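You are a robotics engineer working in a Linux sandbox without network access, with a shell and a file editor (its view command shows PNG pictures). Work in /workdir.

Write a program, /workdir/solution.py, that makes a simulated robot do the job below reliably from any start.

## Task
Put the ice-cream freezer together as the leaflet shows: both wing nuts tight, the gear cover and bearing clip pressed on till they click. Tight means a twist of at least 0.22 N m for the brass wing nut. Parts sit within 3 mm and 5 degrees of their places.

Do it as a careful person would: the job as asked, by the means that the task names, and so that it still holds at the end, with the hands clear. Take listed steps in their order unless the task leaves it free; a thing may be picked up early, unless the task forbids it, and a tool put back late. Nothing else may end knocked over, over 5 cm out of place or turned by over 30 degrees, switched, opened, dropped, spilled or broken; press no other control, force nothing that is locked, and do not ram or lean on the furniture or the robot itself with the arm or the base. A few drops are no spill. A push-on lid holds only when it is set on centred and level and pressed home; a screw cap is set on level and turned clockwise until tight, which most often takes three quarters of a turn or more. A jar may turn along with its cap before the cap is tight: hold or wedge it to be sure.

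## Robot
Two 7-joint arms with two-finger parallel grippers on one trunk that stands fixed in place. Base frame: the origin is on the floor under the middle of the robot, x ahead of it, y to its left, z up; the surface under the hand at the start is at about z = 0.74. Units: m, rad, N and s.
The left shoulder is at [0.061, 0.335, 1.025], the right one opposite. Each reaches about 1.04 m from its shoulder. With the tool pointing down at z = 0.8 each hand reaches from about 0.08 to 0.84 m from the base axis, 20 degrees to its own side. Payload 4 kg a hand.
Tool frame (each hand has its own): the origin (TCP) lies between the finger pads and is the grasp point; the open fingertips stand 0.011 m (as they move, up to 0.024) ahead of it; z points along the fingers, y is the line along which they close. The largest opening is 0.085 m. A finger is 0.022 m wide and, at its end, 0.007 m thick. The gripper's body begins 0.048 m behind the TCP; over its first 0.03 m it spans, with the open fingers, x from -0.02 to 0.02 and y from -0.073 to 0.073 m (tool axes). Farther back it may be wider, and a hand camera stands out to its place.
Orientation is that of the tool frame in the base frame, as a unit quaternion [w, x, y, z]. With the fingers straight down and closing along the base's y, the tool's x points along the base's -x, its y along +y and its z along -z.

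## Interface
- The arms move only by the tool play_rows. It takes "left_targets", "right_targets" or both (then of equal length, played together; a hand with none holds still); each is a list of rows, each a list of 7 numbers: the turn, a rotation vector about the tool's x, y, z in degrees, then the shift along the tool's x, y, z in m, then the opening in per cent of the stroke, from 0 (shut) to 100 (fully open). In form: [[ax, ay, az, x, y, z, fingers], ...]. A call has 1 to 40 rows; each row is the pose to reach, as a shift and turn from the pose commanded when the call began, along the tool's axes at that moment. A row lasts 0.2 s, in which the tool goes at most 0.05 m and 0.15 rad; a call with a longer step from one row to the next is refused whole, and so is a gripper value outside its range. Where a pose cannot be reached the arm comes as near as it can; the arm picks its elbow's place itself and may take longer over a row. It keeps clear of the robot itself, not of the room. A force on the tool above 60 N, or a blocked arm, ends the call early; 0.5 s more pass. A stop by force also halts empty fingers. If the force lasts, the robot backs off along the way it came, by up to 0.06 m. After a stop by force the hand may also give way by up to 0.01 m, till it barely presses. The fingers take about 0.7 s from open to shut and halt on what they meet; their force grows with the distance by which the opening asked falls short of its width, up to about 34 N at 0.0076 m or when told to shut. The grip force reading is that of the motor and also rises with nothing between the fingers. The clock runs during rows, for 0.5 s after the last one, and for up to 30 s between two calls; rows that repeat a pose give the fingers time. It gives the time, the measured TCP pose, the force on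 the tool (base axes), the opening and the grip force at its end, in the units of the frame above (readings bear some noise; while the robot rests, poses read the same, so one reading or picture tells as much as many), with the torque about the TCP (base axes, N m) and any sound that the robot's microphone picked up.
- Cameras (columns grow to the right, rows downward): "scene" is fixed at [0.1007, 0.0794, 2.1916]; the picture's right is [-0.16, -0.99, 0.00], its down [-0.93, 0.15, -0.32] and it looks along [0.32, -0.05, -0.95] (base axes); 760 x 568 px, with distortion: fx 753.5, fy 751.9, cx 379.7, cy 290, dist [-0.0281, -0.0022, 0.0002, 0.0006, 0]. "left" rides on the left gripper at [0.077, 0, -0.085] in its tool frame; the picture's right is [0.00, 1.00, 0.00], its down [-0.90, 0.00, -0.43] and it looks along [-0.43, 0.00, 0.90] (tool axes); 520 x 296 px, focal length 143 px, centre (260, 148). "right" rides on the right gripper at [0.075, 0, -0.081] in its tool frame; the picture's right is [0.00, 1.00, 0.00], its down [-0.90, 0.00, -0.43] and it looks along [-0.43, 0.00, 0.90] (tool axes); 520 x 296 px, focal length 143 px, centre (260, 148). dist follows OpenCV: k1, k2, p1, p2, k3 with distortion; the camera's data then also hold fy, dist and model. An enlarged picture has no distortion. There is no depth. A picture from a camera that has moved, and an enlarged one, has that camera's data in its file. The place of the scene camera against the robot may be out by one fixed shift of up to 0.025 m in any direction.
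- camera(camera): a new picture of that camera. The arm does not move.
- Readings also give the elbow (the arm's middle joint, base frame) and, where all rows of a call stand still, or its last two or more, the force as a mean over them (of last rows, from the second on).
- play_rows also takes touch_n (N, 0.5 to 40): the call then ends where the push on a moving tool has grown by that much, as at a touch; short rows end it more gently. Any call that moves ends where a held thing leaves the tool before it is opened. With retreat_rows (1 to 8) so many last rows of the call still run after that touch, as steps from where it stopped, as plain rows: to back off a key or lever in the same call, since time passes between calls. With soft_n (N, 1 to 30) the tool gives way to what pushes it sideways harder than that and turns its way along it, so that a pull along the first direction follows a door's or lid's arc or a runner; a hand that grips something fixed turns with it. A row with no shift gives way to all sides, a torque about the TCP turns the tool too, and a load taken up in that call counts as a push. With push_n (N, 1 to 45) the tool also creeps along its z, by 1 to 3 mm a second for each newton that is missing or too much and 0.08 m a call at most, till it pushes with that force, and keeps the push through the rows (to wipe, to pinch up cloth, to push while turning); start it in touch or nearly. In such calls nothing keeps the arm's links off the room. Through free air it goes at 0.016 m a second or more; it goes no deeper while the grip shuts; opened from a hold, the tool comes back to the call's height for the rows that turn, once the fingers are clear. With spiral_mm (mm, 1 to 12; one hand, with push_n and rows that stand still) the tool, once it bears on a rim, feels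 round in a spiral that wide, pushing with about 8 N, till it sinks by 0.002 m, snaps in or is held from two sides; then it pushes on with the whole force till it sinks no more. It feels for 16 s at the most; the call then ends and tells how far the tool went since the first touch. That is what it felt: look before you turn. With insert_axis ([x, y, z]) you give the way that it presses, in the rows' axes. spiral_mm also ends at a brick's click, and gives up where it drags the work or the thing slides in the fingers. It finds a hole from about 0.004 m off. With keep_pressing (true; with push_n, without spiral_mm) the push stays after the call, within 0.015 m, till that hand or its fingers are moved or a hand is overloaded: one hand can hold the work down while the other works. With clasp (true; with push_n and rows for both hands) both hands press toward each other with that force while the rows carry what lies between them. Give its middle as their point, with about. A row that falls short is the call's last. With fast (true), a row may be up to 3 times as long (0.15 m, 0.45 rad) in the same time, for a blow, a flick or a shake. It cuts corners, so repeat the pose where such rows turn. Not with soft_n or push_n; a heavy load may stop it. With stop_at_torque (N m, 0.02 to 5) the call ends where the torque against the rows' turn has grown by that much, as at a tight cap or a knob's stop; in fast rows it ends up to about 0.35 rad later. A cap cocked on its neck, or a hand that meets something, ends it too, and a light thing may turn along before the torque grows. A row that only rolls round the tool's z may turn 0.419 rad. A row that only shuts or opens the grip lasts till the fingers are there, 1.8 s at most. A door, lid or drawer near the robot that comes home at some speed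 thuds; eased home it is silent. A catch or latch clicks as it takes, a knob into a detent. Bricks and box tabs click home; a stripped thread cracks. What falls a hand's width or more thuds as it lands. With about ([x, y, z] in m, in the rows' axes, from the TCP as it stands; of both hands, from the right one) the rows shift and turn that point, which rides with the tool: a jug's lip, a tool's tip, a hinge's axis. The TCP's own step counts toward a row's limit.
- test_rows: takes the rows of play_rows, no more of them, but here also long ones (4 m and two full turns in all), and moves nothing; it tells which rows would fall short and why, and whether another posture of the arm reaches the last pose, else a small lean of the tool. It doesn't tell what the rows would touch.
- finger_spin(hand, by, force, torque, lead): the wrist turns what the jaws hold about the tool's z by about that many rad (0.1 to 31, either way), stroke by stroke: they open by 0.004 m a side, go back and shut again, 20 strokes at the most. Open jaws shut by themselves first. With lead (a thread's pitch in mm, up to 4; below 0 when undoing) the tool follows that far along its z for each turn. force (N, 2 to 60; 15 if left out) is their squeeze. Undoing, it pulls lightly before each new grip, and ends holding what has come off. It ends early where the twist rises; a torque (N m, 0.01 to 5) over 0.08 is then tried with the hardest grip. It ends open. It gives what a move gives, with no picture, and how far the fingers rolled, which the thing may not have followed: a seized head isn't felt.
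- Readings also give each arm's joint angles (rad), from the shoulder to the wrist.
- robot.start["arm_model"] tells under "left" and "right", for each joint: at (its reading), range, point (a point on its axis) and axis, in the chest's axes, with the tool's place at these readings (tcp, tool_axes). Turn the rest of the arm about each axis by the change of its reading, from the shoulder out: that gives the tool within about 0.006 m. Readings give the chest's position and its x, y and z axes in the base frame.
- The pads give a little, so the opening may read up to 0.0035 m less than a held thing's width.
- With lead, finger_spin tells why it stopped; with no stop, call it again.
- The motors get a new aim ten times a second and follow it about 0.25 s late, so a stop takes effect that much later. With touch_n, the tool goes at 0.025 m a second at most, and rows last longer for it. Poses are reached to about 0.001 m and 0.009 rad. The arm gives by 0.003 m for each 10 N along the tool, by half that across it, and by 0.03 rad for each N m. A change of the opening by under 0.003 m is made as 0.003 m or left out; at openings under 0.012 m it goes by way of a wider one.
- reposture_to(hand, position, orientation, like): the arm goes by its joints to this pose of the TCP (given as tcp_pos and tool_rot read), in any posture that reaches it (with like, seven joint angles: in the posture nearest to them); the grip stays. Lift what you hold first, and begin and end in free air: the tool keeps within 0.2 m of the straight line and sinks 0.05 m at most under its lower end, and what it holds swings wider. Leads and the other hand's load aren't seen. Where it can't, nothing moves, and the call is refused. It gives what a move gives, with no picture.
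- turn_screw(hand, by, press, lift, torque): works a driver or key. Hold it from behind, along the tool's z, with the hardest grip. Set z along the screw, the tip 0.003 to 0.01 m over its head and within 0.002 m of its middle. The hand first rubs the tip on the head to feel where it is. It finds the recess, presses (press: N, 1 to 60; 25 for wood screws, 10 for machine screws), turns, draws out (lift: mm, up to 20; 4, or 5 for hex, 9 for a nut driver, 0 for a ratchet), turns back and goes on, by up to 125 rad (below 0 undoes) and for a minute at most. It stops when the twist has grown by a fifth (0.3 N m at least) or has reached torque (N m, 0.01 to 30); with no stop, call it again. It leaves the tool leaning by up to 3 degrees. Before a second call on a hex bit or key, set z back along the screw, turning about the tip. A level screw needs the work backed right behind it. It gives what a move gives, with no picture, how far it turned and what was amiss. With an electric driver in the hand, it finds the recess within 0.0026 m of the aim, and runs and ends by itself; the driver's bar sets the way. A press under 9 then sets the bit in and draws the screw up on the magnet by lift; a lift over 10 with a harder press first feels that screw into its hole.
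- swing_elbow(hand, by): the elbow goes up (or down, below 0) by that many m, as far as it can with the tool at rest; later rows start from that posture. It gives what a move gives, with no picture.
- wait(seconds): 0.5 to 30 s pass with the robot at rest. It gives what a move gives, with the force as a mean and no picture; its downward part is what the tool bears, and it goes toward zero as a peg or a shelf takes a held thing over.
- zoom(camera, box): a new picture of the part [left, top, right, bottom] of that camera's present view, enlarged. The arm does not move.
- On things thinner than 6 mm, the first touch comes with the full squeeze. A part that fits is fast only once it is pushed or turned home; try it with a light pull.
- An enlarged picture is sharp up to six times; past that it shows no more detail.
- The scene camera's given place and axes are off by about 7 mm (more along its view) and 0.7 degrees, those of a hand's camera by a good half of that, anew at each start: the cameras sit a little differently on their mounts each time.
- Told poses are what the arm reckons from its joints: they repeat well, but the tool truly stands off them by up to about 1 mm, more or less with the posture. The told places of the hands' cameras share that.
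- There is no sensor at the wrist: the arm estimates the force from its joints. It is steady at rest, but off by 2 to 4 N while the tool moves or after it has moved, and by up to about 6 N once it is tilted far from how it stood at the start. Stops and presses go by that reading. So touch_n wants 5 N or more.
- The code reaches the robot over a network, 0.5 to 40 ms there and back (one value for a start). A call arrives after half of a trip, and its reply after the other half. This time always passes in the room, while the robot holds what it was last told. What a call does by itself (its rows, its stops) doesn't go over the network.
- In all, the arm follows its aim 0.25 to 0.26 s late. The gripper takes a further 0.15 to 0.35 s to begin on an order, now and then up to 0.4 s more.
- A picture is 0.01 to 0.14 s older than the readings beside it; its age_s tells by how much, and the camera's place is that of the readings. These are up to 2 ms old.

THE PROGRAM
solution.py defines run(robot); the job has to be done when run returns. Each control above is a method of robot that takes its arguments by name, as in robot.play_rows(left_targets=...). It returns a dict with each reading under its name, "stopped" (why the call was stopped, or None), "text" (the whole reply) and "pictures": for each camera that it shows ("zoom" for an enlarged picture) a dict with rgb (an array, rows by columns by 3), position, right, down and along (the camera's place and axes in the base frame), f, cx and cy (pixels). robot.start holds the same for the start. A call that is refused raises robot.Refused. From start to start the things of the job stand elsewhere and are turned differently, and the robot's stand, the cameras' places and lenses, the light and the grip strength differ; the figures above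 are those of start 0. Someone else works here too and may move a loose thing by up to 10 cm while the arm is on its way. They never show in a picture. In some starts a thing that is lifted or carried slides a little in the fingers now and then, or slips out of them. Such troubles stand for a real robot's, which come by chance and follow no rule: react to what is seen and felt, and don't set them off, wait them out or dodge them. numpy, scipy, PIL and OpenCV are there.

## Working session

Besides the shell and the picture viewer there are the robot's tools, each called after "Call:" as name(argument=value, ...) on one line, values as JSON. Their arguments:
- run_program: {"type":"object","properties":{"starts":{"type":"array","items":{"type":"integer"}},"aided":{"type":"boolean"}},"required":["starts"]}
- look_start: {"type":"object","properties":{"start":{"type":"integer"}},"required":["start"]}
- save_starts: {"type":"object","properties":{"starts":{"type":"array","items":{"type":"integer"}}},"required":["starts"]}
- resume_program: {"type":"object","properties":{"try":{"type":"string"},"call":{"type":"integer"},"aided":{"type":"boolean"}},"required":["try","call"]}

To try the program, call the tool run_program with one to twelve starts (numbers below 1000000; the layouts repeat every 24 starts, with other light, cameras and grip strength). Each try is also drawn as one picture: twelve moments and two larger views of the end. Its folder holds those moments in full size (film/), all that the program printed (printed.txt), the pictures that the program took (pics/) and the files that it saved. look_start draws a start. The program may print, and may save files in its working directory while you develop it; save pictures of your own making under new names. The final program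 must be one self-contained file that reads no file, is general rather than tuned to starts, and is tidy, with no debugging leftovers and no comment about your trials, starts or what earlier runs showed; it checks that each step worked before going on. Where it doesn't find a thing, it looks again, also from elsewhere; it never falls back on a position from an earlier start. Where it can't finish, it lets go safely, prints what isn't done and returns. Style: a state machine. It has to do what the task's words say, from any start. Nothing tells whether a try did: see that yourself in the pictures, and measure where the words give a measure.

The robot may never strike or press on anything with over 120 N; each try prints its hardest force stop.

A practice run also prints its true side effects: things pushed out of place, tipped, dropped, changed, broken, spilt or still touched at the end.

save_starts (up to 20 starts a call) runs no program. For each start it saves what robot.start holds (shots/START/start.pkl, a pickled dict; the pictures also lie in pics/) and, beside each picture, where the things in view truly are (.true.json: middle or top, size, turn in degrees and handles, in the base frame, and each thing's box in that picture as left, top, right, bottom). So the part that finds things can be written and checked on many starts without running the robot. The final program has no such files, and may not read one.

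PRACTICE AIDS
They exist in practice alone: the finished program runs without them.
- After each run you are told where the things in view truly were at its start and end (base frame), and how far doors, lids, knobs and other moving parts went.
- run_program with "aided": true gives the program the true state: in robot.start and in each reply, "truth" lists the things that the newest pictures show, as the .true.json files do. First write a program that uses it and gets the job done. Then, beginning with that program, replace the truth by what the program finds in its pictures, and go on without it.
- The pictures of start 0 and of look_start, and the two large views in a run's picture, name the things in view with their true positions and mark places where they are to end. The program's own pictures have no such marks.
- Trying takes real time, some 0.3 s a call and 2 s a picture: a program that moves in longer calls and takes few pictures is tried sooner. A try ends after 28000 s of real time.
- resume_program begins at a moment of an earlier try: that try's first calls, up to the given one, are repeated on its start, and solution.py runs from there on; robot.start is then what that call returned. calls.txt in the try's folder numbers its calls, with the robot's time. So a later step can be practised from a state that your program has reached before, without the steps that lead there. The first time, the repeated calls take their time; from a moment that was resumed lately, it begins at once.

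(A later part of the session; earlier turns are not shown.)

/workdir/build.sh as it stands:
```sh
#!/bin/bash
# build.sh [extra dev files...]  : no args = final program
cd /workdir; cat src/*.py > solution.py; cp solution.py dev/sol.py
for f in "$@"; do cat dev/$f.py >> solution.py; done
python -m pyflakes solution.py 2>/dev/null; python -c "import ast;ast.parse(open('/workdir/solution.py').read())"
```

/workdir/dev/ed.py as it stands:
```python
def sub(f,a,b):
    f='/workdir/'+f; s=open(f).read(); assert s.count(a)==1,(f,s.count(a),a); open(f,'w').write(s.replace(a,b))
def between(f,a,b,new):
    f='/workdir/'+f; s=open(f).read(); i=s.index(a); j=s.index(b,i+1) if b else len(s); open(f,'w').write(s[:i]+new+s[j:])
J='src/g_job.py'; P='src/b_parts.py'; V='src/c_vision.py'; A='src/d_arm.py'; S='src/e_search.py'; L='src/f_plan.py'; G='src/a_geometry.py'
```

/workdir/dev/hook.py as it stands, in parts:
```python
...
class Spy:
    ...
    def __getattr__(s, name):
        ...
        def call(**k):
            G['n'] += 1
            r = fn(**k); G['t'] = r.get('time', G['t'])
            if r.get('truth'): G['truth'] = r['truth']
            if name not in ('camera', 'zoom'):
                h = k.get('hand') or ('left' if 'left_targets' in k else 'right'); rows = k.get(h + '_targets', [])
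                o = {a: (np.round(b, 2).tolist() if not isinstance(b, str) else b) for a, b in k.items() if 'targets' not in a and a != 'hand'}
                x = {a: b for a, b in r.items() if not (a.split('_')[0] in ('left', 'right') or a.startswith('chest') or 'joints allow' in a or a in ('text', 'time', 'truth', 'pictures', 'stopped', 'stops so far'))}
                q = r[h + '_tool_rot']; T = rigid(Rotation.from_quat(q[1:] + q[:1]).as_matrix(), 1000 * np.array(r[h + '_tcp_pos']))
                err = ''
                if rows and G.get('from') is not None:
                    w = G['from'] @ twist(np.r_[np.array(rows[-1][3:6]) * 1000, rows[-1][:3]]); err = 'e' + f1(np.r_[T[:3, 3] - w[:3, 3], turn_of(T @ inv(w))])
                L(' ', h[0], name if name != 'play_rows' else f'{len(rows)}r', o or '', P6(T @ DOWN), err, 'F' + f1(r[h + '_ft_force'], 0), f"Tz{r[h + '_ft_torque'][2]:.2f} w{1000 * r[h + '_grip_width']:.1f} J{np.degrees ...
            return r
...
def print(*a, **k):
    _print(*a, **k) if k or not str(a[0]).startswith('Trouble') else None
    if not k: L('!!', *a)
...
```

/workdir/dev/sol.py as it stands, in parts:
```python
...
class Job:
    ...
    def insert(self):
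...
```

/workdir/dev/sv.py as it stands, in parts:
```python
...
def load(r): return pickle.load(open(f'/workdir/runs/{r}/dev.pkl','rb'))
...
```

```bash
cd /workdir; ls runs/032_start263; sed -n 1,6p runs/032_start263/calls.txt | cut -c1-300; grep -n "joint 1 at" runs/032_start263/log.txt | head -3 | cut -c1-900; python3 - <<'E'
import pickle,glob
f=sorted(glob.glob('shots/*/start.pkl'))[0]
s=pickle.load(open(f,'rb'))
import json
for side in ('left','right'):
    m=s['arm_model'][side]
    print(side,{k:(v if k!='joints' else None) for k,v in m.items()} if isinstance(m,dict) else m)
    for j in (m['joints'] if isinstance(m,dict) and 'joints' in m else []): print(j)
E
grep -c "at its end" runs/02[378]*/log.txt | grep -v ":0"
```

```text
calls.txt
dev.pkl
film
film.png
log.txt
pics
printed.txt
solution.py
1 6.8 s reposture_to
2 13.5 s reposture_to
3 15.1 s play_rows
4 15.1 s zoom
5 17.2 s play_rows
6 17.2 s zoom
42:[ 27  545.2]   r 10r  (626.4 -32.9 1063.3 91.0 -19.8 -0.4) e(-12.0 -8.6 9.2 -0.2 -0.4 -0.1) F(2 -2 -2) Tz0.13 w14.5 J94,44,1251  {'right hand out of reach, approached as far as the arm can': 'row 8 (row 8: joint 1 at its end (1 is at the shoulder); short by 0.009 m and 0.0 rad)'}
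43:[ 28  546.0]   r 2r  (628.2 -32.7 1062.1 90.6 -20.4 -0.4) e(-10.2 -8.4 8.0 0.4 -0.4 -0.5) F(1 -1 -0) Tz0.16 w14.5 J93,44,1250  {'right hand out of reach, approached as far as the arm can': 'row 1 (row 1: joint 1 at its end (1 is at the shoulder); short by 0.015 m and 0.017 rad)'}
46:[ 29  546.7]   r 3r  (628.1 -33.9 1065.8 90.6 -20.4 -0.4) e(-0.1 -1.2 -23.2 0.0 0.0 -0.0) F(2 -1 -1) Tz0.04 w14.5 J94,44,1252  {'right hand out of reach, approached as far as the arm can': 'row 1 (row 1: joint 1 at its end (1 is at the shoulder); short by 0.003 m and 0.0 rad)'}
left {'at': [0.26058, 0.35116, -0.40561, 1.2062, 0.13648, 1.61042, 2.5035], 'range': [[-3.05433, 3.05433], [-2.19911, 2.19911], [-3.05433, 3.05433], [0.03491, 2.53073], [-3.05433, 3.05433], [-2.04204, 2.04204], [-3.05433, 3.05433]], 'point': [[0.06, 0.33, -0.1284], [0.0614, 0.3352, 0.0], [0.133, 0.3227, 0.1975], [0.1991, 0.299, 0.3959], [0.3626, 0.1699, 0.405], [0.4475, 0.1066, 0.4092], [0.4474, 0.1065, 0.2418]], 'axis': [[0.0, 0.0, -1.0], [0.2576, 0.9663, 0.0], [0.3324, -0.0886, 0.939], [0.5947, 0.7924, -0.1357], [0.8024, -0.5954, 0.0395], [0.5959, 0.8031, 0.0003], [0.0001, 0.0002, -1.0]], 'slides': [False, False, False, False, False, False, False], 'tcp': [0.4474, 0.1066, 0.0997], 'tool_axes': [[-1.0, 0.0003, -0.0001], [0.0003, 1.0, 0.0002], [0.0001, 0.0002, -1.0]]}
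right {'at': [-0.38851, 0.52412, -1.04999, 1.38823, 0.45117, 1.48144, 2.50123], 'range': [[-3.05433, 3.05433], [-2.19911, 2.19911], [-3.05433, 3.05433], [0.03491, 2.53073], [-3.05433, 3.05433], [-2.04204, 2.04204], [-3.05433, 3.05433]], 'point': [[0.06, -0.33, -0.1284], [0.058, -0.335, 0.0], [0.153, -0.3808, 0.1821], [0.2472, -0.4159, 0.367], [0.4106, -0.2872, 0.3515], [0.4951, -0.2241, 0.3422], [0.4953, -0.2238, 0.1748]], 'axis': [[0.0, 0.0, 1.0], [0.3788, 0.9255, 0.0], [-0.4632, 0.1896, -0.8657], [-0.5065, 0.7449, 0.4342], [-0.7992, -0.5946, 0.0877], [-0.5969, 0.8023, -0.0002], [-0.0013, -0.0007, 1.0]], 'slides': [False, False, False, False, False, False, False], 'tcp': [0.4954, -0.2237, 0.0327], 'tool_axes': [[-1.0, 0.0008, -0.0013], [0.0008, 1.0, 0.0007], [0.0013, 0.0007, -1.0]]}
runs/023_start97/log.txt:6
runs/028_start251/log.txt:1
```

```bash
cd /workdir; cat src/f_plan.py
```

```text
# ---------------------------------------------------------------------------------------------------------- planning

STEEP = 0.68                    # the cosine of the greatest lean that the tool may have


@dataclass(eq=False)
class Plan:
    arm: Arm
    grip: Grip
    hold: np.ndarray            # the tool's pose in the part's frame
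    place: np.ndarray = None    # where the part goes
    cost: float = 0.0


def ways_of(choices, frame=np.eye(4)):
    """Every grip with every heading and lean: the grips, the tool's poses, and their costs."""
    ways = []
    for grip, lean in product(choices, range(-45, 46, 5)):
        if abs(lean) <= grip.lean:
            aside = -np.clip(lean / 5, -grip.toe, grip.toe)
            leaned = pose(aside, z=11 * np.sin(np.radians(abs(lean))), pitch=lean) @ DOWN @ pose(z=-11 - advance(grip.width))
            cost = grip.cost + abs(lean) / (10 if lean < 0 else 5)
            ways += [(grip, frame @ pose(roll=grip.roll) @ pose(*grip.tips, yaw=heading) @ leaned, cost)
                     for heading in grip.headings]
    grips, holds, costs = zip(*ways)
    return grips, np.array(holds), np.array(costs)


def ways_to_hold(part):
    """The ways in which a hand that comes from above can hold the part as it lies."""
    grips, holds, costs = ways_of(part.fall.grips, inv(part.rest)) if part.toppled else ways_of(part.kind.grips)
    kept = np.flatnonzero((part.pose @ holds)[:, 2, 2] < -STEEP)
    return [grips[way] for way in kept], holds[kept], costs[kept]


def backed(tool, grip, height):
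    """The tool's pose at that height on its way in to a grip."""
    return tool @ pose(z=height / tool[2, 2]) if grip and grip.axial else shifted(tool, z=height)


class Room:
    """The things as a cloud of points, to tell how much room a hand has among them."""

    def __init__(self, things, exact, slack):
        clouds = [thing.points for thing in things]
        self.points = np.concatenate(clouds)
        self.slack = np.concatenate([np.full(len(cloud), 0.0 if thing in exact else slack)
                                     for thing, cloud in zip(things, clouds)])
        self.loose = self.slack > 0

    def cost(self, tool, grip):
        """For the hand coming down to this pose: infinite if it touches, small if it has room to spare."""
        hand = hand_shape(grip.width + grip.play, grip.width, True)
        if apply(tool, hand.points)[:, 2].min() < TABLE + 1:
            return np.inf
        near = norm(self.points[:, :2] - tool[:2, 3], axis=1) < 130 + 250 * norm(tool[:2, 2])
        points, slack, loose, least = self.points[near], self.slack[near], self.loose[near], 12.0
        for rise in (0, 10, 22, 36, 55, 80):
            local = apply(inv(backed(tool, grip, rise)), points)
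            close = (np.abs(local[:, 0] - 22) < 100) & (np.abs(local[:, 1]) < 96) & (local[:, 2] < 48)
            gaps = hand.gap(local[close]) - slack[close]
            if gaps.min(initial=1) < 0.5:
                return np.inf
            least = gaps[loose[close]].min(initial=least)
        return (12 - least) / 6


def raised(poses, height):
    return pose(z=height) @ poses


def cheapest(costs, count=None):
    """The indices of the finite costs, from the least upward."""
    order = np.argsort(costs, axis=None)[:np.isfinite(costs).sum()]
    return zip(*np.unravel_index(order[:count], costs.shape))


def slid(where, change):
    return shifted(where, *change[:2]) @ pose(yaw=change[2])


def would_suit(thing, where, suits):
    """What the test `suits` says with the thing standing there."""
    home, thing.pose = thing.pose, where
    verdict, thing.pose = suits(), home
    return verdict


def depth_within(ground, x, y):
    return -(ConvexHull(ground).equations @ (x, y, 1)).max()


def over_stud(tub_pose, x):
    """The upright tool over the nut on the stud at x."""
    return pose(*apply(tub_pose, (x, 0, NUT_ON + 60))) @ DOWN


@dataclass
class Planner:
    arms: list
    things: list
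    slack: float                # how far the hand keeps from things whose places are not known exactly
    tried: list = ()            # the tool's poses at grasps that have come to nothing

    def can_take(self, part, among):
        """Whether a hand can get at the part with these things about it."""
        grips, holds, _ = ways_to_hold(part)
        picks, room = part.pose @ holds, Room({*among, part}, [part], self.slack)
        strain = np.min([arm.strain(picks) + arm.strain(raised(picks, 25)) for arm in self.arms], axis=0)
        return any(room.cost(picks[way], grips[way]) < np.inf for way in np.flatnonzero(strain < np.inf))

    def move(self, part, places, entry):
        """The best way for one hand to take the part and bring it to one of the places, or None."""
        grips, holds, costs = ways_to_hold(part)
        picks, puts = part.pose @ holds, np.array(places)[None] @ holds[:, None]
        for tool in self.tried:
            costs = costs + 3 * (np.abs(picks - tool) < (0.4, 0.4, 0.4, 15)).all((1, 2))
        too_flat = np.where(puts[..., 2, 2] < -STEEP, 0, np.inf)
        totals = np.array([(costs + arm.strain(picks) / 2 + arm.strain(raised(picks, 25)) / 2)[:, None] + too_flat
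                           + arm.strain(puts) / 2 + arm.strain(raised(puts, entry + 6)) for arm in self.arms])
        fixed = [thing for thing in self.things if thing.done or thing is part.anchor]
        pick_room = Room(self.things, fixed + [part] if part.anchor else [part], self.slack)
        put_room = Room([thing for thing in self.things if thing is not part], fixed, self.slack)
        pick_cost = lru_cache(None)(lambda way: pick_room.cost(picks[way], grips[way]))
        best, weighed = None, 0
        for arm, way, place in cheapest(totals):
            cost = totals[arm, way, place]
            if cost >= (best.cost if best else np.inf) or weighed > 300:
                break
            cost += pick_cost(way)
            if cost < (best.cost if best else np.inf):
                cost, weighed = cost + put_room.cost(puts[way, place], grips[way]), weighed + 1
                if cost < (best.cost if best else np.inf):
                    best = Plan(self.arms[arm], grips[way], holds[way], places[place], cost)
        return best

    def way_out(self, part, tool, grip):
        """The shortest level move that draws a lifted part out from under whatever hangs over it."""
        room = Room([thing for thing in self.things if thing is not part], [], self.slack)
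        above, outline = KDTree(room.points[room.points[:, 2] > TABLE + 24, :2]), part.points[:, :2]
        for distance in (0, 15, 30, 45, 60):
            moves = {tuple(distance * pose(yaw=a)[:2, 0]) for a in ALL_ROUND}
            for gap, move in sorted(((above.query(outline + move)[0].min(), move) for move in moves), reverse=True):
                if gap > 5 and (not distance or room.cost(shifted(tool, *move), grip) < np.inf):
                    return move
        return 0, 0

    def relocation(self, part, ground, suits=lambda: True, turns=(0,), yaws=ALL_ROUND):
        """A way to put the part down near the robot, tipped by one of the turns, at a free spot that `suits` accepts."""
        if not self.can_take(part, self.things):
            return None
        cloud = np.concatenate([thing.points for thing in self.things if thing is not part])[::3]
        rests = [part.shape.resting(pose(pitch=turn) @ (part.fall or part.kind).rest) for turn in turns]
        radius = norm(apply(rests[0], part.shape.points)[:, :2], axis=1).max()
        spots = []
        for x, y in product(range(430, 760, 30), range(-480, 481, 30)):
            distance = norm(cloud[:, :2] - (x, y), axis=1)
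            free = min(distance.min() - radius, distance[cloud[:, 2] > TABLE + 60].min() - 70)
            if free > 15 and depth_within(ground, x, y) > min(radius + 15, 60):
                spots.append((abs(y) + x - 3 * min(free, 50), x, y))
        for _, x, y in sorted(spots)[:25]:
            plan = self.move(part, [pose(x, y, TABLE, yaw=a) @ rest for a in yaws for rest in rests], 20)
            if plan and would_suit(part, plan.place, suits):
                return plan
        return None

    def push(self, part, ground):
        """A way to push the part over the table with shut fingers, to where a hand can get at it. Low parts may go along."""
        tall = [thing for thing in self.things if thing is not part and thing.points[:, 2].max() > TABLE + 45]
        before, after = Room(self.things, [part], self.slack), Room(tall, [], self.slack)
        cloud = after.points[norm(after.points - part.middle, axis=1) < 200 + part.shape.size][::2]
        _, holds, costs = ways_of([SHUT])
        headings = sorted(ALL_ROUND, key=lambda a: abs(a - 180))
        for among, length, heading in product((self.things, tall), (60, 110, 170), headings):
            line = pose(*part.middle[:2], TABLE, yaw=heading)
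            slides = [pose(*distance * line[:3, 0]) for distance in spread(15, length, 15)]
            if (depth_within(ground, *apply(line, (length + 70, 0, 0))[:2]) < 0
                    or any(part.shape.gap(apply(inv(slide @ part.pose), cloud)).min(initial=9) < 1 for slide in slides)
                    or not would_suit(part, slides[-1] @ part.pose, lambda: self.can_take(part, among))):
                continue
            ahead, aside, _ = apply(inv(line), part.points).T
            for behind in ahead[np.abs(aside) < 15].min() - (18, 32):
                starts = line @ pose(behind) @ holds
                totals = np.array([costs + arm.strain(raised(starts, 25)) + arm.strain(slides[-1] @ starts)
                                   for arm in self.arms])
                for arm, way in cheapest(totals, 60):
                    if (before.cost(starts[way], SHUT) < np.inf
                            and all(after.cost(slide @ starts[way], SHUT) < np.inf for slide in slides)):
                        return Plan(self.arms[arm], SHUT, inv(part.pose) @ starts[way], slides[-1] @ part.pose)
        return None

    def stretch(self, tool):
        return min(arm.stretch(tool) for arm in self.arms)

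    def studs_in_reach(self, tub_pose, spare):
        return all(self.stretch(over_stud(tub_pose, x)) < REACH - spare for x in (STUD, -STUD))

    def leaves_room(self, tub):
        """Whether the tub lets the hands get at every part that lies beside it."""
        return all(self.can_take(part, [tub]) for part in self.things
                   if part.kind.grips and not (part.done or part.anchor) and norm((part.pose - tub.pose)[:2, 3]) < 200)

    def shift(self, tub, suits=lambda: True):
        """The smallest slide and turn of the tub that `suits` accepts and that keeps both studs within reach, or None."""
        others = [thing for thing in self.things if not thing.done]
        room = Room(self.things, [thing for thing in self.things if thing.done and thing.kind is not NUT], 4)
        loose = Room(others, [], self.slack)
        cloud = loose.points[norm(loose.points[:, :2] - tub.pose[:2, 3], axis=1) < 260]
        grips, holds, costs = ways_to_hold(tub)
        costs, shifts = 3 * costs + [room.cost(tub.pose @ hold, grip) for grip, hold in zip(grips, holds)], []
        for change in product(range(45, -121, -15), range(-60, 61, 15), range(-90, 91, 15)):
            goal = slid(tub.pose, change)
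            if self.studs_in_reach(goal, 12):
                clip = self.stretch(over_stud(goal @ pose(yaw=90), BEARING))
                shifts.append((np.hypot(*change[:2]) / 25 + abs(change[2]) / 30 + max(clip - 700, 0) / 25, change))
        for _, change in sorted(shifts)[:250]:
            path = np.array([slid(tub.pose, np.multiply(change, share)) for share in np.linspace(0, 1, 9)])
            gaps = [tub.shape.gap(apply(inv(where), cloud)).min(initial=99) for where in path]
            if min(gaps) < min(10, gaps[0]) or not would_suit(tub, path[-1], lambda: suits() and self.leaves_room(tub)):
                continue
            totals = np.array([costs + arm.strain(raised(path[None] @ holds[:, None], 30)).max(1) for arm in self.arms])
            for arm, way in cheapest(totals, 20):
                if all(loose.cost(where @ holds[way], grips[way]) < np.inf for where in path[2::2]):
                    return Plan(self.arms[arm], grips[way], holds[way], path[-1])
        return None
```

```bash
cd /workdir; grep -n -B6 -A8 "at its end" runs/028_start251/log.txt | cut -c1-330 | head -40; echo; grep -n -B4 -A4 "at its end" runs/023_start97/log.txt | cut -c1-330 | head -50; grep -c "no way there" runs/02[378]*/log.txt | grep -v ":0"
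```

```text
1077-[770 1200.3]   l 6r  (697.2 108.3 979.1 0.7 -0.2 -1.1) e(-0.0 0.4 0.5 -0.2 0.0 -0.1) F(-0 1 -2) Tz-0.14 w15.6 J98,-20,1241  
1078-[771 1200.3]   FIT#253 crank [194] share 0.57 d(-0.0 0.0 0.1 0.0 0.2 0.0) (696.6 105.6 948.4 3.0 -5.4 -2.5) 
1079-[771 1200.3]   FIT#254 crank [194] share 0.58 d(0.2 0.3 1.0 -0.0 -0.0 0.2) (696.7 105.9 949.3 3.2 -5.5 -2.5) 
1080-[771 1200.3]   held crank (0.0 0.0 0.0 0.0 0.0 0.0)  cpu 1.0
1081-[772 1202.5]   l 3r  (697.0 107.1 972.8 0.7 0.3 -0.9) e(-0.2 -0.8 0.2 -0.1 0.1 -0.1) F(0 1 -2) Tz-0.14 w15.6 J98,-20,1236  
1082-[773 1203.9]   l 2r {'touch_n': 7.0} (696.3 108.0 970.1 1.2 2.9 0.3) e(-0.9 0.1 0.5 -0.8 -2.5 0.3) F(0 1 -1) Tz-0.12 w15.6 J110,-20,1185  
1083:[774 1205.0]   l 3r {'touch_n': 7.0} (694.8 108.6 967.8 1.0 3.4 0.5) e(-2.4 0.7 3.2 -0.6 -2.0 0.2) F(0 1 -1) Tz0.02 w15.6 J112,-20,1175  {'left hand out of reach, approached as far as the arm can': 'row 3 (row 3: joint 4 at its end (1 is at the shoulder); short by 0.004 m and 0.035 rad)'}
1084-[775 1205.7]   l 1r {'touch_n': 7.0} (694.8 108.6 967.7 1.0 3.4 0.5) e(0.0 -0.0 -0.1 0.0 0.0 0.0) F(0 1 -1) Tz0.02 w15.6 J112,-20,1176  
1085-[776 1206.7]   l 2r  (695.1 108.7 965.3 1.0 3.3 0.5) e(0.2 -0.1 0.6 0.0 -0.1 -0.0) F(-0 1 -1) Tz0.02 w15.6 J109,-20,1186  
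1086-[777 1207.6]   l 2r  (694.7 109.0 961.9 1.2 3.4 0.5) e(-0.5 0.2 -0.4 0.0 0.1 0.1) F(-1 1 -1) Tz-0.08 w15.6 J108,-20,1193  
1087-[778 1208.5]   l 2r  (694.7 108.8 959.4 1.2 3.4 0.5) e(0.1 -0.4 0.5 -0.0 0.0 -0.0) F(-1 1 -1) Tz-0.10 w15.6 J107,-20,1196  
1088-[779 1209.4]   l 2r  (694.4 109.0 956.0 1.2 3.4 0.5) e(-0.2 -0.0 -0.4 -0.0 0.0 -0.0) F(-0 2 -1) Tz-0.14 w15.6 J105,-20,1200  
1089-[780 1210.1]   l 1r {'touch_n': 7.0} (695.4 108.4 957.3 1.0 3.4 0.5) e(0.7 0.2 -0.7 -0.0 0.0 -0.1) F(-1 2 -2) Tz-0.21 w15.6 J107,-20,1195  
1090-[781 1211.0]   l 2r  (694.5 108.9 954.7 1.2 3.4 0.5) e(-0.8 0.1 0.4 0.0 -0.0 0.1) F(-1 1 -2) Tz-0.17 w15.6 J105,-20,1201  
1091-[782 1212.0]   l 2r  (694.4 108.9 952.1 1.2 3.4 0.5) e(0.0 -0.2 0.4 -0.0 0.0 -0.0) F(-1 2 -1) Tz-0.18 w15.6 J104,-21,1203  

251-[172  308.8]   FIT#74 scraper [62] share 0.38 d(-0.0 -0.0 0.0 0.0 -0.1 0.0) (601.4 11.0 989.1 -88.5 0.1 0.3) 
252-[172  308.8]   FIT#75 scraper [62] share 0.64 d(1.5 -0.1 -0.5 -0.0 -26.3 -0.1) (601.4 9.5 988.6 -88.8 -26.1 0.4) 
253-[172  308.8]   SLIDE scraper (-0.1 -1.5 -0.5 -0.0 -26.3 -0.1)  cpu 0.5
254-[173  311.2]   l 7r  (601.9 6.3 993.3 -85.5 21.5 7.4) e(0.5 -0.1 -0.3 -0.4 0.1 -0.1) F(-0 1 2) Tz0.29 w14.4 J106,55,1237  
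255:[174  312.2]   l 2r {'touch_n': 7.0} (600.6 7.9 992.2 -86.6 23.7 4.5) e(-0.8 1.5 1.6 -2.5 -3.9 -0.2) F(0 0 0) Tz0.29 w14.4 J116,57,1195  {'left hand out of reach, approached as far as the arm can': 'row 2 (row 2: joint 6 at its end (1 is at the shoulder); short by 0.002 m and 0.087 rad)'}
256:[175  312.9]   l 1r {'touch_n': 7.0} (599.9 8.0 991.5 -86.8 24.0 4.1) e(-1.5 1.6 0.9 -2.3 -3.5 -0.2) F(-0 -0 -0) Tz0.23 w14.4 J118,58,1187  {'left hand out of reach, approached as far as the arm can': 'row 1 (row 1: joint 6 at its end (1 is at the shoulder); short by 0.003 m and 0.087 rad)'}
257:[176  313.8]   l 3r {'touch_n': 7.0} (599.3 9.2 989.5 -87.0 24.3 3.7) e(-2.1 2.8 3.9 -1.9 -3.2 -0.2) F(-1 0 0) Tz0.29 w14.4 J119,58,1184  {'left hand out of reach, approached as far as the arm can': 'row 2 (row 2: joint 6 at its end (1 is at the shoulder); short by 0.003 m and 0.035 rad)'}
258-[177  314.5]   l 1r {'touch_n': 7.0} (599.2 9.2 989.4 -87.0 24.3 3.6) e(-0.1 -0.0 -0.1 -0.1 0.1 0.0) F(-1 1 0) Tz0.28 w14.4 J119,58,1184  
259-[178  315.4]   l 2r  (599.1 9.1 986.1 -87.0 24.4 3.5) e(0.0 -0.2 -0.3 0.2 0.2 0.0) F(-1 -2 2) Tz0.32 w14.4 J118,58,1186  
260-[179  316.3]   l 2r  (598.5 8.4 983.4 -87.0 24.4 3.6) e(-0.5 -0.3 0.3 0.0 -0.2 -0.0) F(2 -2 2) Tz0.59 w14.4 J116,57,1191  
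261-[180  317.2]   l 2r  (599.3 8.0 980.1 -87.0 24.4 3.5) e(0.3 0.0 -0.3 -0.0 0.2 0.0) F(1 1 3) Tz0.47 w14.4 J116,57,1189  
--
286-[201  355.1]   FIT#79 scraper [65] share 0.50 d(0.0 0.0 0.0 0.0 0.0 0.0) (602.7 7.5 987.4 -88.9 -4.4 7.1) 
287-[201  355.1]   FIT#80 scraper [65] share 0.59 d(-0.5 -0.1 1.6 0.3 -0.9 0.3) (602.4 8.2 988.9 -88.7 -5.4 7.4) 
288-[201  355.1]   SLIDE scraper (-0.3 0.7 1.5 0.3 -0.9 0.3)  cpu 0.5
289-[202  357.0]   l 4r  (602.5 3.1 992.9 -85.9 22.4 8.0) e(0.5 0.4 0.9 0.0 0.1 -0.1) F(-1 2 2) Tz0.15 w14.4 J106,56,1233  
290:[203  358.0]   l 2r {'touch_n': 7.0} (600.7 3.2 990.3 -87.2 24.3 5.0) e(-1.3 0.5 1.3 -2.9 -4.7 -0.2) F(-1 -1 3) Tz0.33 w14.4 J116,58,1190  {'left hand out of reach, approached as far as the arm can': 'row 2 (row 2: joint 6 at its end (1 is at the shoulder); short by 0.002 m and 0.087 rad)'}
291:[204  358.9]   l 2r {'touch_n': 7.0} (600.5 4.5 989.4 -87.4 24.7 4.6) e(-1.5 1.8 0.4 -2.6 -4.3 -0.3) F(-2 0 4) Tz0.09 w14.4 J118,58,1182  {'left hand out of reach, approached as far as the arm can': 'row 2 (row 2: joint 6 at its end (1 is at the shoulder); short by 0.003 m and 0.087 rad)'}
292:[205  359.9]   l 3r {'touch_n': 7.0} (598.7 5.1 988.6 -87.8 24.9 4.1) e(-3.3 2.4 4.6 -2.3 -3.9 -0.4) F(-0 1 -0) Tz0.14 w14.4 J118,58,1183  {'left hand out of reach, approached as far as the arm can': 'row 2 (row 2: joint 6 at its end (1 is at the shoulder); short by 0.004 m and 0.052 rad)'}
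293-[206  360.8]   l 2r  (599.0 5.5 985.3 -87.6 25.0 4.1) e(0.2 0.3 -0.3 0.1 0.0 0.2) F(1 -1 3) Tz0.41 w14.4 J117,58,1187  
294-[207  361.7]   l 2r  (599.7 5.3 982.2 -87.6 25.0 4.1) e(0.4 0.0 -0.1 -0.0 0.0 -0.0) F(-2 1 3) Tz0.20 w14.4 J116,58,1186  
295-[208  362.6]   l 2r  (599.6 5.0 979.8 -87.6 24.9 4.2) e(0.2 -0.3 0.6 -0.1 -0.1 -0.0) F(-1 2 3) Tz0.27 w14.4 J115,58,1190  
296-[209  363.6]   l 2r  (598.7 5.4 976.3 -87.6 25.0 4.1) e(-0.9 0.2 -0.5 0.1 0.1 0.0) F(-0 1 3) Tz0.36 w14.4 J113,58,1196  
runs/027_start129/log.txt:1
```

```bash
cd /workdir; python3 - <<'E'
import sys; sys.path.insert(0,'dev')
from ed import *
sub('dev/hook.py', """J{np.degrees(r[h + '_joint angles'][5]):.0f},{np.degrees(r[h + '_joint angles'][6]):.0f},{1000""", """J{','.join(f'{q:.0f}' for q in np.degrees(r[h + '_joint angles']))},{1000""")
E
./build.sh hook resume stopafter; grep -n -B6 -A6 "no way there" runs/027_start129/log.txt | cut -c1-260
```

```text
620-[365  663.0]   l 4r  (652.6 92.3 793.1 67.7 19.8 -0.0) e(0.1 0.1 -0.2 0.0 0.0 -0.0) F(2 0 -3) Tz-0.40 w13.3 J72,-64,1224  
621-[365  663.0] == hand_over scraper
622-[366  668.3]   l 24r  (401.2 450.5 1080.8 -0.1 0.2 0.1) e(1.2 0.5 0.8 0.1 0.2 -0.1) F(2 0 0) Tz-0.09 w12.7 J81,22,1442  
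623-[367  668.3]   FIT#191 scraper [113] share 0.13 d(-0.0 0.0 0.0 -0.0 -0.0 -0.0) (339.6 465.6 1036.8 -86.7 13.8 110.2) 
624-[367  668.3]   FIT#192 scraper [113] share 0.36 d(-2.6 18.8 -0.1 -16.9 -2.6 0.4) (333.3 463.5 1054.6 -89.5 13.9 92.6) 
625-[367  668.3]   held scraper (0.0 0.0 0.0 0.0 0.0 0.0)  cpu 0.2
626:[368  668.3] !! Trouble: it found no way there; nothing moved
627-[368  668.3] == recover scraper
628-[368  668.3] == put_back scraper
629-[369  674.1]   l 25r  (652.8 90.9 814.1 68.7 19.9 -0.2) e(-0.1 -0.5 0.8 -0.2 -0.1 -0.1) F(2 0 1) Tz-0.16 w12.7 J73,-65,1235  
630-[370  674.1]   FIT#193 scraper [114] share 0.24 d(0.0 -0.0 0.0 0.0 0.0 -0.0) (612.6 28.4 793.4 -22.8 13.8 89.9) 
631-[370  674.1]   FIT#194 scraper [114] share 0.52 d(-3.1 14.5 -2.0 -12.9 -2.8 0.8) (613.8 30.0 808.2 -25.6 12.7 76.3) 
632-[370  674.1]   SLIDE scraper (1.2 1.7 14.8 -12.9 -2.8 0.8)  cpu 0.5
```

Call:
resume_program(try="028_start263", call=271, aided=true)

```text
start 263: the program ran to its end; ended at 717 s after 128 calls; force stops 0; side effects: none; picture: runs/033_start263/film.png
truly, at the start (base frame, m): wooden freezer tub middle [0.65, 0.034, 0.827], turned -91.0 degrees; cream cylinder middle [0.831, 0.015, 0.802], turned 57.0 degrees; dasher middle [0.622, 0.258, 0.82], turned -104.0 degrees; white scraper middle [0.733, 0.391, 0.804], turned -69.0 degrees; white scraper middle [0.709, 0.454, 0.804], turned 111.0 degrees; cylinder lid middle [0.843, 0.209, 0.749], turned -151.0 degrees; blue gear frame middle [0.774, -0.27, 0.76], turned -84.0 degrees; black spacer middle [0.6, 0.45, 0.753], turned -8.0 degrees; black spacer middle [0.819, 0.453, 0.753], turned -37.0 degrees; brass crown gear middle [0.603, -0.253, 0.751], turned -91.0 degrees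; freezer crank middle [0.51, -0.207, 0.751], turned 166.0 degrees; brass wing nut middle [0.495, -0.091, 0.751], turned -169.0 degrees; brass wing nut middle [0.666, -0.492, 0.751], turned -134.0 degrees; blue gear cover middle [0.784, -0.175, 0.754], turned -83.0 degrees; black bearing clip middle [0.608, -0.356, 0.75], turned -96.0 degrees
truly, at the end (base frame, m): wooden freezer tub middle [0.65, 0.034, 0.827], turned -91.0 degrees; cream cylinder middle [0.65, 0.033, 0.814], turned 83.0 degrees; dasher middle [0.652, 0.033, 0.836], turned -88.0 degrees; white scraper middle [0.652, 0.008, 0.82], turned -88.0 degrees; white scraper middle [0.651, 0.058, 0.82], turned 92.0 degrees; cylinder lid middle [0.843, 0.209, 0.749], turned -151.0 degrees; blue gear frame middle [0.774, -0.27, 0.76], turned -84.0 degrees; black spacer middle [0.6, 0.45, 0.753], turned -8.0 degrees; black spacer middle [0.819, 0.453, 0.753], turned -37.0 degrees; brass crown gear middle [0.603, -0.253, 0.751], turned -91.0 degrees; freezer crank middle [0.51, -0.207, 0.751], turned 166.0 degrees; brass wing nut middle [0.495, -0.091, 0.751], turned -169.0 degrees; brass wing nut middle [0.666, -0.492, 0.751], turned -134.0 degrees; blue gear cover middle [0.784, -0.175, 0.754], turned -83.0 degrees; black bearing clip middle [0.608, -0.356, 0.75], turned -96.0 degrees; leaflet middle [1.025, 0.035, 0.873], turned -90.0 degrees
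left 10 t 717.0
```

```bash
cd /workdir; grep -v "FIT#" runs/033_start263/log.txt | sed -e 's/e([^)]*)//' -e "s/{'position.*\]} //" | cut -c1-200 | head -90
```

```text
[  0    0.0] == wake cream cylinder
[  0    0.0] == choose scraper
[  0    0.0]   PLAN left reloc scraper cost 4.6 (664.6 201.6 767.7 -86.2 -30.0 -0.0) -> (664.6 201.6 767.7 -86.2 -30.0 -0.0) cpu 0.1
[  0    0.0] == approach scraper
[  1  497.3]   l 12r  (663.4 201.7 809.6 -86.1 -30.1 -0.1)  F(2 0 1) Tz-0.27 w20.4 J-9,56,-14,72,-24,54,102,1263  
[  3  498.4]   l 2r  (664.5 202.4 804.1 -86.2 -29.5 0.0)  F(1 1 -0) Tz-0.20 w20.4 J-9,56,-13,72,-23,54,102,1260  
[  4  498.4] == grasp scraper
[  5  500.2]   l 6r {'touch_n': 7.0} (664.8 201.8 775.2 -86.2 -30.0 -0.2)  F(1 -0 0) Tz-0.22 w20.4 J-10,59,-14,72,-23,51,104,1242  
[  6  501.4]   l 3r {'touch_n': 7.0} (664.5 201.8 767.9 -86.1 -29.9 -0.1)  F(3 -1 0) Tz-0.33 w20.4 J-10,60,-14,72,-23,50,104,1238  
[  7  502.7]   l 2r  (664.5 201.8 768.2 -86.6 -30.0 -0.1)  F(3 -0 -1) Tz-0.36 w6.1 J-10,60,-14,72,-23,51,104,1237  
[  8  502.7] == lift scraper
[  9  503.9]   l 3r  (664.3 201.8 775.4 -86.6 -30.0 -0.1)  F(2 0 -0) Tz-0.48 w6.1 J-10,59,-14,72,-23,52,104,1241  
[ 10  505.8]   l 7r  (678.8 205.3 792.8 -86.6 -30.0 -0.1)  F(3 -0 -0) Tz-0.34 w6.1 J-9,59,-14,68,-22,55,102,1241  
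[ 10  505.8] == hand_over scraper
[ 11  510.4]   l 29r  (563.0 310.6 1056.4 -23.8 -8.8 -0.1)  F(2 1 0) Tz-0.11 w0.0 J6,21,9,80,-7,72,28,1418 stopped in row 22 (left hand): the held thing left the tool; the commanded pose is now the me
[ 11  510.4] !! Trouble: the scraper has slipped out of the fingers
[ 11  510.4] == recover scraper
[ 12  511.9]   l 2r  (563.1 310.8 1056.6 -23.8 -8.7 -0.2)  F(2 1 0) Tz-0.13 w19.9 J6,21,9,79,-7,72,28,1418  
[ 13  513.8]   l 7r  (562.7 310.8 1142.1 -23.9 -8.8 -0.0)  F(1 -2 -1) Tz0.03 w19.9 J5,20,9,65,-7,87,27,1419  
[ 14  516.0]   l reposture_to (399.4 450.0 1080.0 0.1 -0.1 0.2)  F(2 -1 1) Tz0.04 w19.9 J-19,7,1,93,0,80,20,1443  
[ 14  516.0] == survey scraper
[ 15  517.3]   l 4r  (431.5 449.0 1099.8 -0.0 0.1 -0.1)  F(2 -1 -1) Tz0.17 w85.3 J-17,11,1,85,-0,85,18,1438  
[ 17  520.2]   l 12r  (723.6 447.9 1099.6 -0.2 -19.7 -0.2)  F(2 -1 0) Tz0.21 w85.3 J-12,38,0,46,-4,77,13,1356  
[ 19  522.4]   l 8r  (724.6 268.8 1100.6 0.3 -20.2 -0.2)  F(2 0 1) Tz0.17 w85.3 J7,36,2,49,1,75,-6,1365  
[ 21  524.5]   l 8r  (724.2 88.8 1098.8 0.1 -20.2 0.2)  F(1 -1 1) Tz0.00 w85.3 J25,46,4,31,5,84,-22,1319  
[ 23  526.5]   l 7r  (583.2 30.0 1100.7 -0.5 -20.0 -0.0)  F(2 0 0) Tz0.10 w85.3 J38,28,5,63,9,73,-35,1395  
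[ 25  528.4]   l 7r  (430.1 88.2 1100.3 0.2 0.0 -0.0)  F(1 -1 0) Tz0.17 w85.3 J34,18,1,75,-0,87,-33,1425  
[ 27  530.5]   l 8r  (430.5 269.5 1099.8 0.2 0.0 -0.0)  F(1 -1 0) Tz0.08 w85.3 J16,8,8,87,-1,84,-8,1441  
[ 29  532.9]   l 9r  (400.4 449.6 1080.4 -0.2 0.0 -0.0)  F(1 -0 0) Tz0.23 w85.3 J-3,7,19,93,-2,81,23,1442  
[ 30  534.2]   r 4r  (432.5 -452.5 1099.9 0.3 0.0 -0.1)  F(1 -1 -1) Tz-0.11 w85.3 J33,18,71,86,-17,88,38,1423  
[ 32  537.2]   r 12r  (726.5 -454.0 1100.1 -0.3 -19.9 0.3)  F(0 -0 -3) Tz0.15 w85.3 J7,44,57,46,-47,86,30,1323  
[ 34  539.3]   r 8r  (726.6 -271.7 1098.4 -0.2 -20.0 -0.2)  F(2 -3 -3) Tz0.41 w85.3 J28,43,60,50,-42,82,14,1328  
[ 36  541.5]   r 8r  (726.1 -92.6 1099.6 0.3 -20.0 -0.2)  F(-0 -2 -3) Tz-0.11 w85.3 J37,51,61,32,-43,90,-7,1287  
[ 38  543.4]   r 7r  (585.9 -32.7 1101.7 0.2 -20.0 -0.0)  F(1 -1 -3) Tz0.10 w85.3 J67,39,69,64,-33,79,-9,1350  
[ 40  545.4]   r 7r  (432.4 -91.2 1099.8 -0.3 0.3 0.1)  F(2 -1 -2) Tz-0.02 w85.3 J75,28,72,77,-27,94,-8,1393  
[ 42  547.5]   r 8r  (432.7 -272.8 1099.6 0.2 -0.1 0.3)  F(1 0 -0) Tz-0.06 w85.3 J65,17,76,89,-17,87,12,1426  
[ 43  547.5]   LOCATE 0.7280490596565634
[ 43  547.5]   LOCATE 0.6258676407705442
[ 43  547.5]   LOCATE 0.8029782050720291
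[ 43  547.5]   LOCATE 0.5622562352199126
[ 43  547.5]   LOCATE 0.6338824737342367
[ 43  547.5]   LOCATE 0.6980459536332433
[ 43  547.5]   LOCATE 0.7995786882753484
[ 43  547.5]   LOCATE 0.7684587888750434
[ 43  547.5]   LOCATE 0.6316927707768747
[ 43  547.5]   LOCATE 0.6601428048165822
[ 43  547.5]   LOCATE 0.7193562740140963
[ 44  573.4]   r 8r  (398.6 -449.2 1080.6 -0.3 -0.2 -0.3)  F(2 -0 -2) Tz-0.10 w85.3 J42,13,76,95,-13,82,36,1433  
[ 45  574.9]   l 5r  (480.8 388.4 1099.5 0.2 0.1 0.0)  F(2 -0 2) Tz0.05 w85.3 J3,15,16,79,-4,86,12,1430  
[ 47  577.9]   l 12r  (774.1 387.8 1099.8 -0.1 -20.0 0.1)  F(2 -1 1) Tz0.14 w85.3 J-2,47,13,30,-13,85,9,1313  
[ 49  580.0]   l 8r  (774.0 209.3 1100.5 -0.1 -20.0 0.1)  F(1 -2 1) Tz0.21 w85.3 J14,49,15,24,-9,87,-7,1299  
[ 51  582.1]   l 8r  (798.6 18.4 1100.9 2.9 -32.1 -6.3)  F(1 -0 0) Tz0.08 w85.3 J29,54,17,21,-6,75,-24,1274  
[ 53  584.3]   l 8r  (633.7 -30.9 1099.8 0.0 -20.3 -0.2)  F(3 -1 0) Tz0.03 w85.3 J45,42,21,40,-4,82,-31,1338  
[ 55  586.2]   l 7r  (480.5 29.3 1099.8 -0.2 -0.1 -0.1)  F(2 -0 1) Tz0.26 w85.3 J44,29,17,59,-8,93,-30,1392  
[ 57  588.4]   l 8r  (480.2 209.2 1100.9 0.1 0.2 0.0)  F(1 -2 2) Tz0.14 w85.3 J31,17,21,76,-6,87,-10,1426  
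[ 59  591.1]   l 11r  (399.9 449.6 1081.0 0.1 0.2 0.0)  F(1 -0 2) Tz0.23 w85.3 J7,7,31,93,-4,81,24,1442  
[ 60  592.7]   r 5r  (482.9 -392.4 1100.0 0.2 0.2 0.0)  F(-0 -1 -3) Tz-0.27 w85.3 J36,25,70,79,-23,92,32,1404  
[ 62  595.6]   r 12r  (776.2 -392.5 1100.7 -0.2 -20.0 0.0)  F(2 -1 -4) Tz-0.06 w85.3 J6,51,55,29,-49,91,17,1287  
[ 64  597.8]   r 8r  (776.9 -212.0 1100.4 0.2 -20.1 0.1)  F(-0 -1 -3) Tz0.08 w85.3 J21,53,57,24,-47,92,1,1276  
[ 66  599.9]   r 8r  (802.3 -21.6 1099.9 -2.9 -32.5 6.1)  F(1 -1 -3) Tz0.24 w85.3 J36,56,61,23,-47,78,-16,1253  
[ 68  602.1]   r 8r  (636.2 26.4 1099.0 -0.0 -20.1 0.2)  F(2 -1 -3) Tz-0.03 w85.3 J57,48,67,41,-40,88,-16,1299  
[ 70  604.0]   r 7r  (482.4 -31.9 1100.7 0.1 -0.3 0.2)  F(1 -0 -2) Tz-0.06 w85.3 J65,37,66,60,-34,100,-11,1356  
[ 72  606.2]   r 8r  (481.9 -212.1 1100.3 -0.0 0.3 -0.2)  F(1 0 -2) Tz-0.15 w85.3 J58,27,70,77,-25,93,9,1397  
[ 73  606.2]   LOCATE 0.7208515248990137
[ 73  606.2]   LOCATE 0.6828139250971051
[ 73  606.2]   LOCATE 0.8178307814495263
[ 73  606.2]   LOCATE 0.5974528664835785
[ 73  606.2]   LOCATE 0.0
[ 73  606.2]   LOCATE 0.0
[ 73  606.2]   LOCATE 0.6361036695848392
[ 73  606.2]   LOCATE 0.46578353688161567
[ 73  606.2]   LOCATE 0.5212929919067865
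[ 73  606.2]   LOCATE 0.7198566954161187
[ 73  606.2]   LOCATE 0.5710543320096378
[ 73  606.2]   LOCATE 0.7537978986359508
[ 73  606.2]   LOCATE 0.7925233003856595
[ 73  606.2]   LOCATE 0.4471881882026349
[ 73  606.2]   LOCATE 0.7528606428981434
[ 73  606.2]   LOCATE 0.4471881882026349
[ 73  606.2]   LOCATE 0.6913329450460178
[ 73  606.2]   LOCATE 0.0
[ 73  606.2]   LOCATE 0.0
[ 73  606.2]   LOCATE 0.5168490458928104
[ 73  606.2]   LOCATE 0.7447989475146959
[ 73  606.2]   LOCATE 0.48229301022959425
[ 73  606.2]   LOCATE 0.4434979890476982
[ 73  606.2]   LOCATE 0.6132704936826314
[ 73  606.2]   LOCATE 0.6091189194156456
[ 73  606.2]   LOCATE 0.0
[ 73  606.2]   LOCATE 0.4434979890476982
```

```bash
cd /workdir; grep -v "FIT#\|LOCATE" runs/033_start263/log.txt | sed -e 's/e([^)]*)//' -e "s/{'position.*\]} //" | cut -c1-180 | sed -n '52,120p'
```

```text
[ 72  606.2]   r 8r  (481.9 -212.1 1100.3 -0.0 0.3 -0.2)  F(1 0 -2) Tz-0.15 w85.3 J58,27,70,77,-25,93,9,1397  
[ 73  606.2] == choose scraper
[ 73  606.2]   PLAN left reloc scraper cost 0.0 (576.4 298.7 765.3 -33.0 0.0 -0.0) -> (576.4 298.7 765.3 -33.0 0.0 -0.0) cpu 0.0
[ 73  606.2] == approach scraper
[ 74  638.9]   r 11r  (399.7 -450.0 1080.0 0.0 0.2 -0.0)  F(2 -0 -2) Tz-0.03 w85.3 J40,14,76,94,-13,83,37,1432  
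[ 75  642.9]   l 17r  (577.1 299.7 810.1 -32.9 0.1 0.2)  F(2 -1 1) Tz0.19 w20.4 J14,43,17,90,-15,48,42,1329  
[ 77  646.9]   l 2r  (575.8 298.4 804.0 -32.9 0.1 0.2)  F(2 -1 1) Tz0.14 w20.4 J14,44,17,91,-16,47,42,1327  
[ 78  646.9] == grasp scraper
[ 79  648.9]   l 7r {'touch_n': 7.0} (575.8 298.6 773.5 -32.9 -0.3 -0.2)  F(0 -1 2) Tz0.06 w20.4 J12,47,15,92,-17,43,43,1312  
[ 80  650.0]   l 3r {'touch_n': 7.0} (575.0 298.1 765.5 -32.9 0.1 0.2)  F(2 0 2) Tz0.09 w20.4 J13,47,15,92,-17,43,43,1308  
[ 81  651.5]   l 2r  (574.9 298.1 765.4 -32.9 0.1 0.2)  F(2 0 2) Tz0.10 w6.1 J13,47,15,92,-17,43,43,1308  
[ 82  651.5] == lift scraper
[ 83  652.7]   l 3r  (574.9 297.9 772.5 -32.9 0.1 0.2)  F(2 1 0) Tz0.09 w6.1 J13,47,16,92,-16,43,43,1311  
[ 84  654.2]   l 5r  (574.9 298.9 790.0 -32.9 0.1 0.2)  F(3 1 1) Tz0.14 w6.1 J13,45,16,92,-16,45,42,1321  
[ 84  654.2] == hand_over scraper
[ 85  657.9]   l 16r  (521.0 350.7 1080.3 -0.0 0.3 -0.3)  F(1 -0 1) Tz0.16 w6.1 J15,22,28,75,-10,86,12,1414  
[ 86  657.9]   held scraper (-0.0 0.0 0.0 -0.0 0.0 -0.0) true (-90 2 12) tilt 80 cpu 0.6
[ 87  665.0]   l reposture_to (469.9 -59.6 1080.2 -91.2 -78.7 1.1)  F(2 2 -2) Tz-0.63 w6.1 J-31,64,-82,107,-31,19,103,1213  
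[ 87  665.0] == choose scraper
[ 87  665.0]   PLAN right  scraper cost 2.6 (469.8 -93.8 1155.6 89.7 -20.0 0.0) -> (651.5 46.7 879.0 90.2 -20.0 -0.0) cpu 0.1
[ 87  665.0] == approach scraper
[ 88  670.9]   r 26r  (469.7 -93.2 1185.8 89.5 -20.0 -0.3)  F(1 -2 -2) Tz-0.02 w23.1 J50,20,52,66,-36,99,83,1420  
[ 90  672.1]   r 2r  (469.6 -96.1 1180.1 90.0 -20.0 -0.2)  F(2 -2 -0) Tz0.05 w23.1 J50,19,51,68,-35,98,84,1420  
[ 91  672.1] == grasp scraper
[ 92  673.5]   r 4r {'touch_n': 7.0} (468.9 -94.7 1163.3 89.8 -20.0 0.3)  F(1 -2 -1) Tz0.17 w23.1 J50,19,51,71,-35,95,85,1420  
[ 93  674.8]   r 3r {'touch_n': 7.0} (469.7 -95.5 1155.8 89.3 -20.0 0.3)  F(1 -0 -1) Tz0.08 w23.1 J51,19,51,72,-35,94,85,1420  
[ 94  676.1]   r 2r  (469.6 -95.4 1155.6 89.3 -20.0 0.3)  F(1 -0 -1) Tz0.09 w14.5 J51,19,51,72,-35,94,85,1420  
[ 95  677.4]   l 2r  (470.1 -59.8 1080.1 -91.2 -78.7 1.1)  F(3 2 -0) Tz-0.66 w19.9 J-31,64,-82,107,-31,19,103,1213  
[ 96  679.0]   l 5r  (469.8 107.3 1113.3 -91.5 -78.8 1.4)  F(1 2 -0) Tz-0.48 w19.9 J-55,59,-83,106,-27,44,99,1246  
[ 97  683.8]   l reposture_to (399.9 450.3 1080.7 0.1 -0.2 -0.0)  F(2 -2 -0) Tz0.14 w19.9 J-22,7,-3,93,0,80,19,1443  
[ 98  683.8] == lift scraper
[ 99  685.0]   r 3r  (469.7 -95.2 1162.0 89.3 -20.0 0.2)  F(1 -0 -3) Tz-0.03 w14.5 J52,20,53,71,-36,95,85,1419  
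[100  686.5]   r 5r  (469.1 -95.3 1181.1 89.3 -20.0 0.3)  F(1 -1 -3) Tz-0.22 w14.5 J50,20,52,67,-36,98,83,1419  
[100  686.5] == aim scraper
[101  688.8]   r 9r  (636.8 -24.0 1054.6 90.2 -20.5 -0.0)  F(0 -3 -0) Tz0.04 w14.5 J33,48,45,43,-52,96,83,1304  
[103  690.2]   r 2r  (638.3 -26.1 1040.6 89.7 -19.9 0.3)  F(0 -0 -2) Tz0.00 w14.5 J34,48,45,44,-52,94,84,1301  
[104  690.2] == insert scraper
[105  692.5]   r 6r  (651.5 45.3 1001.8 91.3 -19.8 0.3)  F(2 -3 -2) Tz-0.06 w14.5 J35,56,44,33,-55,94,77,1254  
[106  692.5]   held scraper (0.0 -0.0 0.0 -0.0 0.0 0.0) true (0 2 1) tilt 1 cpu 0.5
[107  693.9]   r 2r  (650.8 46.1 996.9 91.3 -19.8 0.3)  F(2 -2 -3) Tz0.07 w14.5 J36,56,43,34,-55,93,77,1255  
[108  694.8]   r 2r {'touch_n': 7.0} (651.9 41.9 991.8 91.4 -20.4 0.4)  F(2 -1 -2) Tz0.22 w14.5 J35,56,43,36,-55,92,79,1257  
[109  695.7]   r 2r {'touch_n': 7.0} (650.2 43.0 988.2 91.7 -19.9 -0.1)  F(-0 -2 -5) Tz-0.02 w14.5 J36,56,43,38,-54,91,80,1259  
[110  697.6]   r 6r {'touch_n': 7.0} (651.4 40.5 979.8 91.5 -19.9 0.6)  F(1 -2 -2) Tz0.03 w14.5 J36,56,43,38,-54,91,80,1255  
[111  698.9]   r 4r {'touch_n': 7.0} (651.1 47.4 963.2 91.7 -20.2 -0.1)  F(2 -4 -1) Tz0.07 w14.5 J37,56,43,41,-54,87,81,1254  
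[112  700.1]   r 3r {'touch_n': 7.0} (651.1 48.6 957.5 91.5 -20.0 0.6)  F(1 -2 -1) Tz0.13 w14.5 J37,57,42,41,-54,88,81,1249  
[113  701.9]   r 6r {'touch_n': 7.0} (651.1 48.8 950.7 91.2 -20.1 -0.1)  F(-1 -2 -3) Tz-0.02 w14.5 J38,57,42,43,-54,86,82,1252  
[114  704.4]   r 10r {'touch_n': 7.0} (651.4 45.4 902.0 91.5 -20.2 0.5)  F(1 -2 -2) Tz0.11 w14.5 J38,59,42,48,-56,81,87,1237  
[115  705.3]   r 2r {'touch_n': 7.0} (650.9 46.0 898.4 91.5 -20.2 0.5)  F(1 -2 -2) Tz0.03 w14.5 J38,59,42,49,-56,81,87,1236  
[116  707.0]   r 6r {'touch_n': 7.0} (650.7 45.8 889.8 91.8 -19.7 -0.1)  F(2 -2 -3) Tz0.06 w14.5 J39,59,42,50,-56,79,87,1236  
[117  707.7]   r 1r {'touch_n': 7.0} (650.7 45.4 888.6 91.1 -20.2 0.5)  F(2 -2 -2) Tz0.13 w14.5 J39,59,42,50,-56,79,87,1235  
[118  708.9]   r 3r {'touch_n': 7.0} (651.9 45.6 882.1 91.5 -20.2 0.4)  F(1 -2 -2) Tz0.04 w14.5 J39,60,41,50,-56,79,88,1231  
[119  710.4]   r 5r {'touch_n': 7.0} (650.6 45.8 879.1 91.8 -20.0 -0.3)  F(2 -1 4) Tz-0.08 w14.5 J39,60,41,52,-56,77,89,1234  
[120  711.1]   r 1r {'touch_n': 7.0} (650.6 45.8 879.1 91.8 -19.9 -0.4)  F(2 -1 4) Tz-0.08 w14.5 J39,60,41,52,-56,77,89,1234  
[120  711.1]   SUNK scraper True 0.2 off (-0.4 0.1)
[120  711.1] == release scraper
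[121  712.0]   r 2r  (649.6 45.9 878.9 91.8 -19.9 -0.3)  F(2 -1 -2) Tz0.00 w23.1 J39,59,41,52,-56,77,89,1234  
[122  713.3]   r 4r  (649.9 45.6 909.8 91.8 -19.9 -0.4)  F(4 -1 -4) Tz0.04 w23.1 J39,58,43,49,-56,81,87,1243  
[122  713.3] == check scraper
[123  714.6]   r 4r  (649.5 45.8 959.8 91.8 -19.9 -0.4)  F(2 -1 -4) Tz0.15 w60.5 J38,56,43,43,-54,87,82,1256  
[125  715.8]   r 3r  (655.0 16.1 970.4 91.8 -19.9 -0.4)  F(1 -0 -4) Tz-0.16 w60.5 J36,54,43,44,-53,87,85,1266  
[127  717.0]   r 3r  (669.1 -25.0 974.7 91.8 -19.9 -0.5)  F(1 -0 -2) Tz-0.03 w60.5 J32,54,44,44,-54,90,89,1266  
[128  717.0] == tick_off scraper
[128  717.0] !! left 10 t 717.0
```

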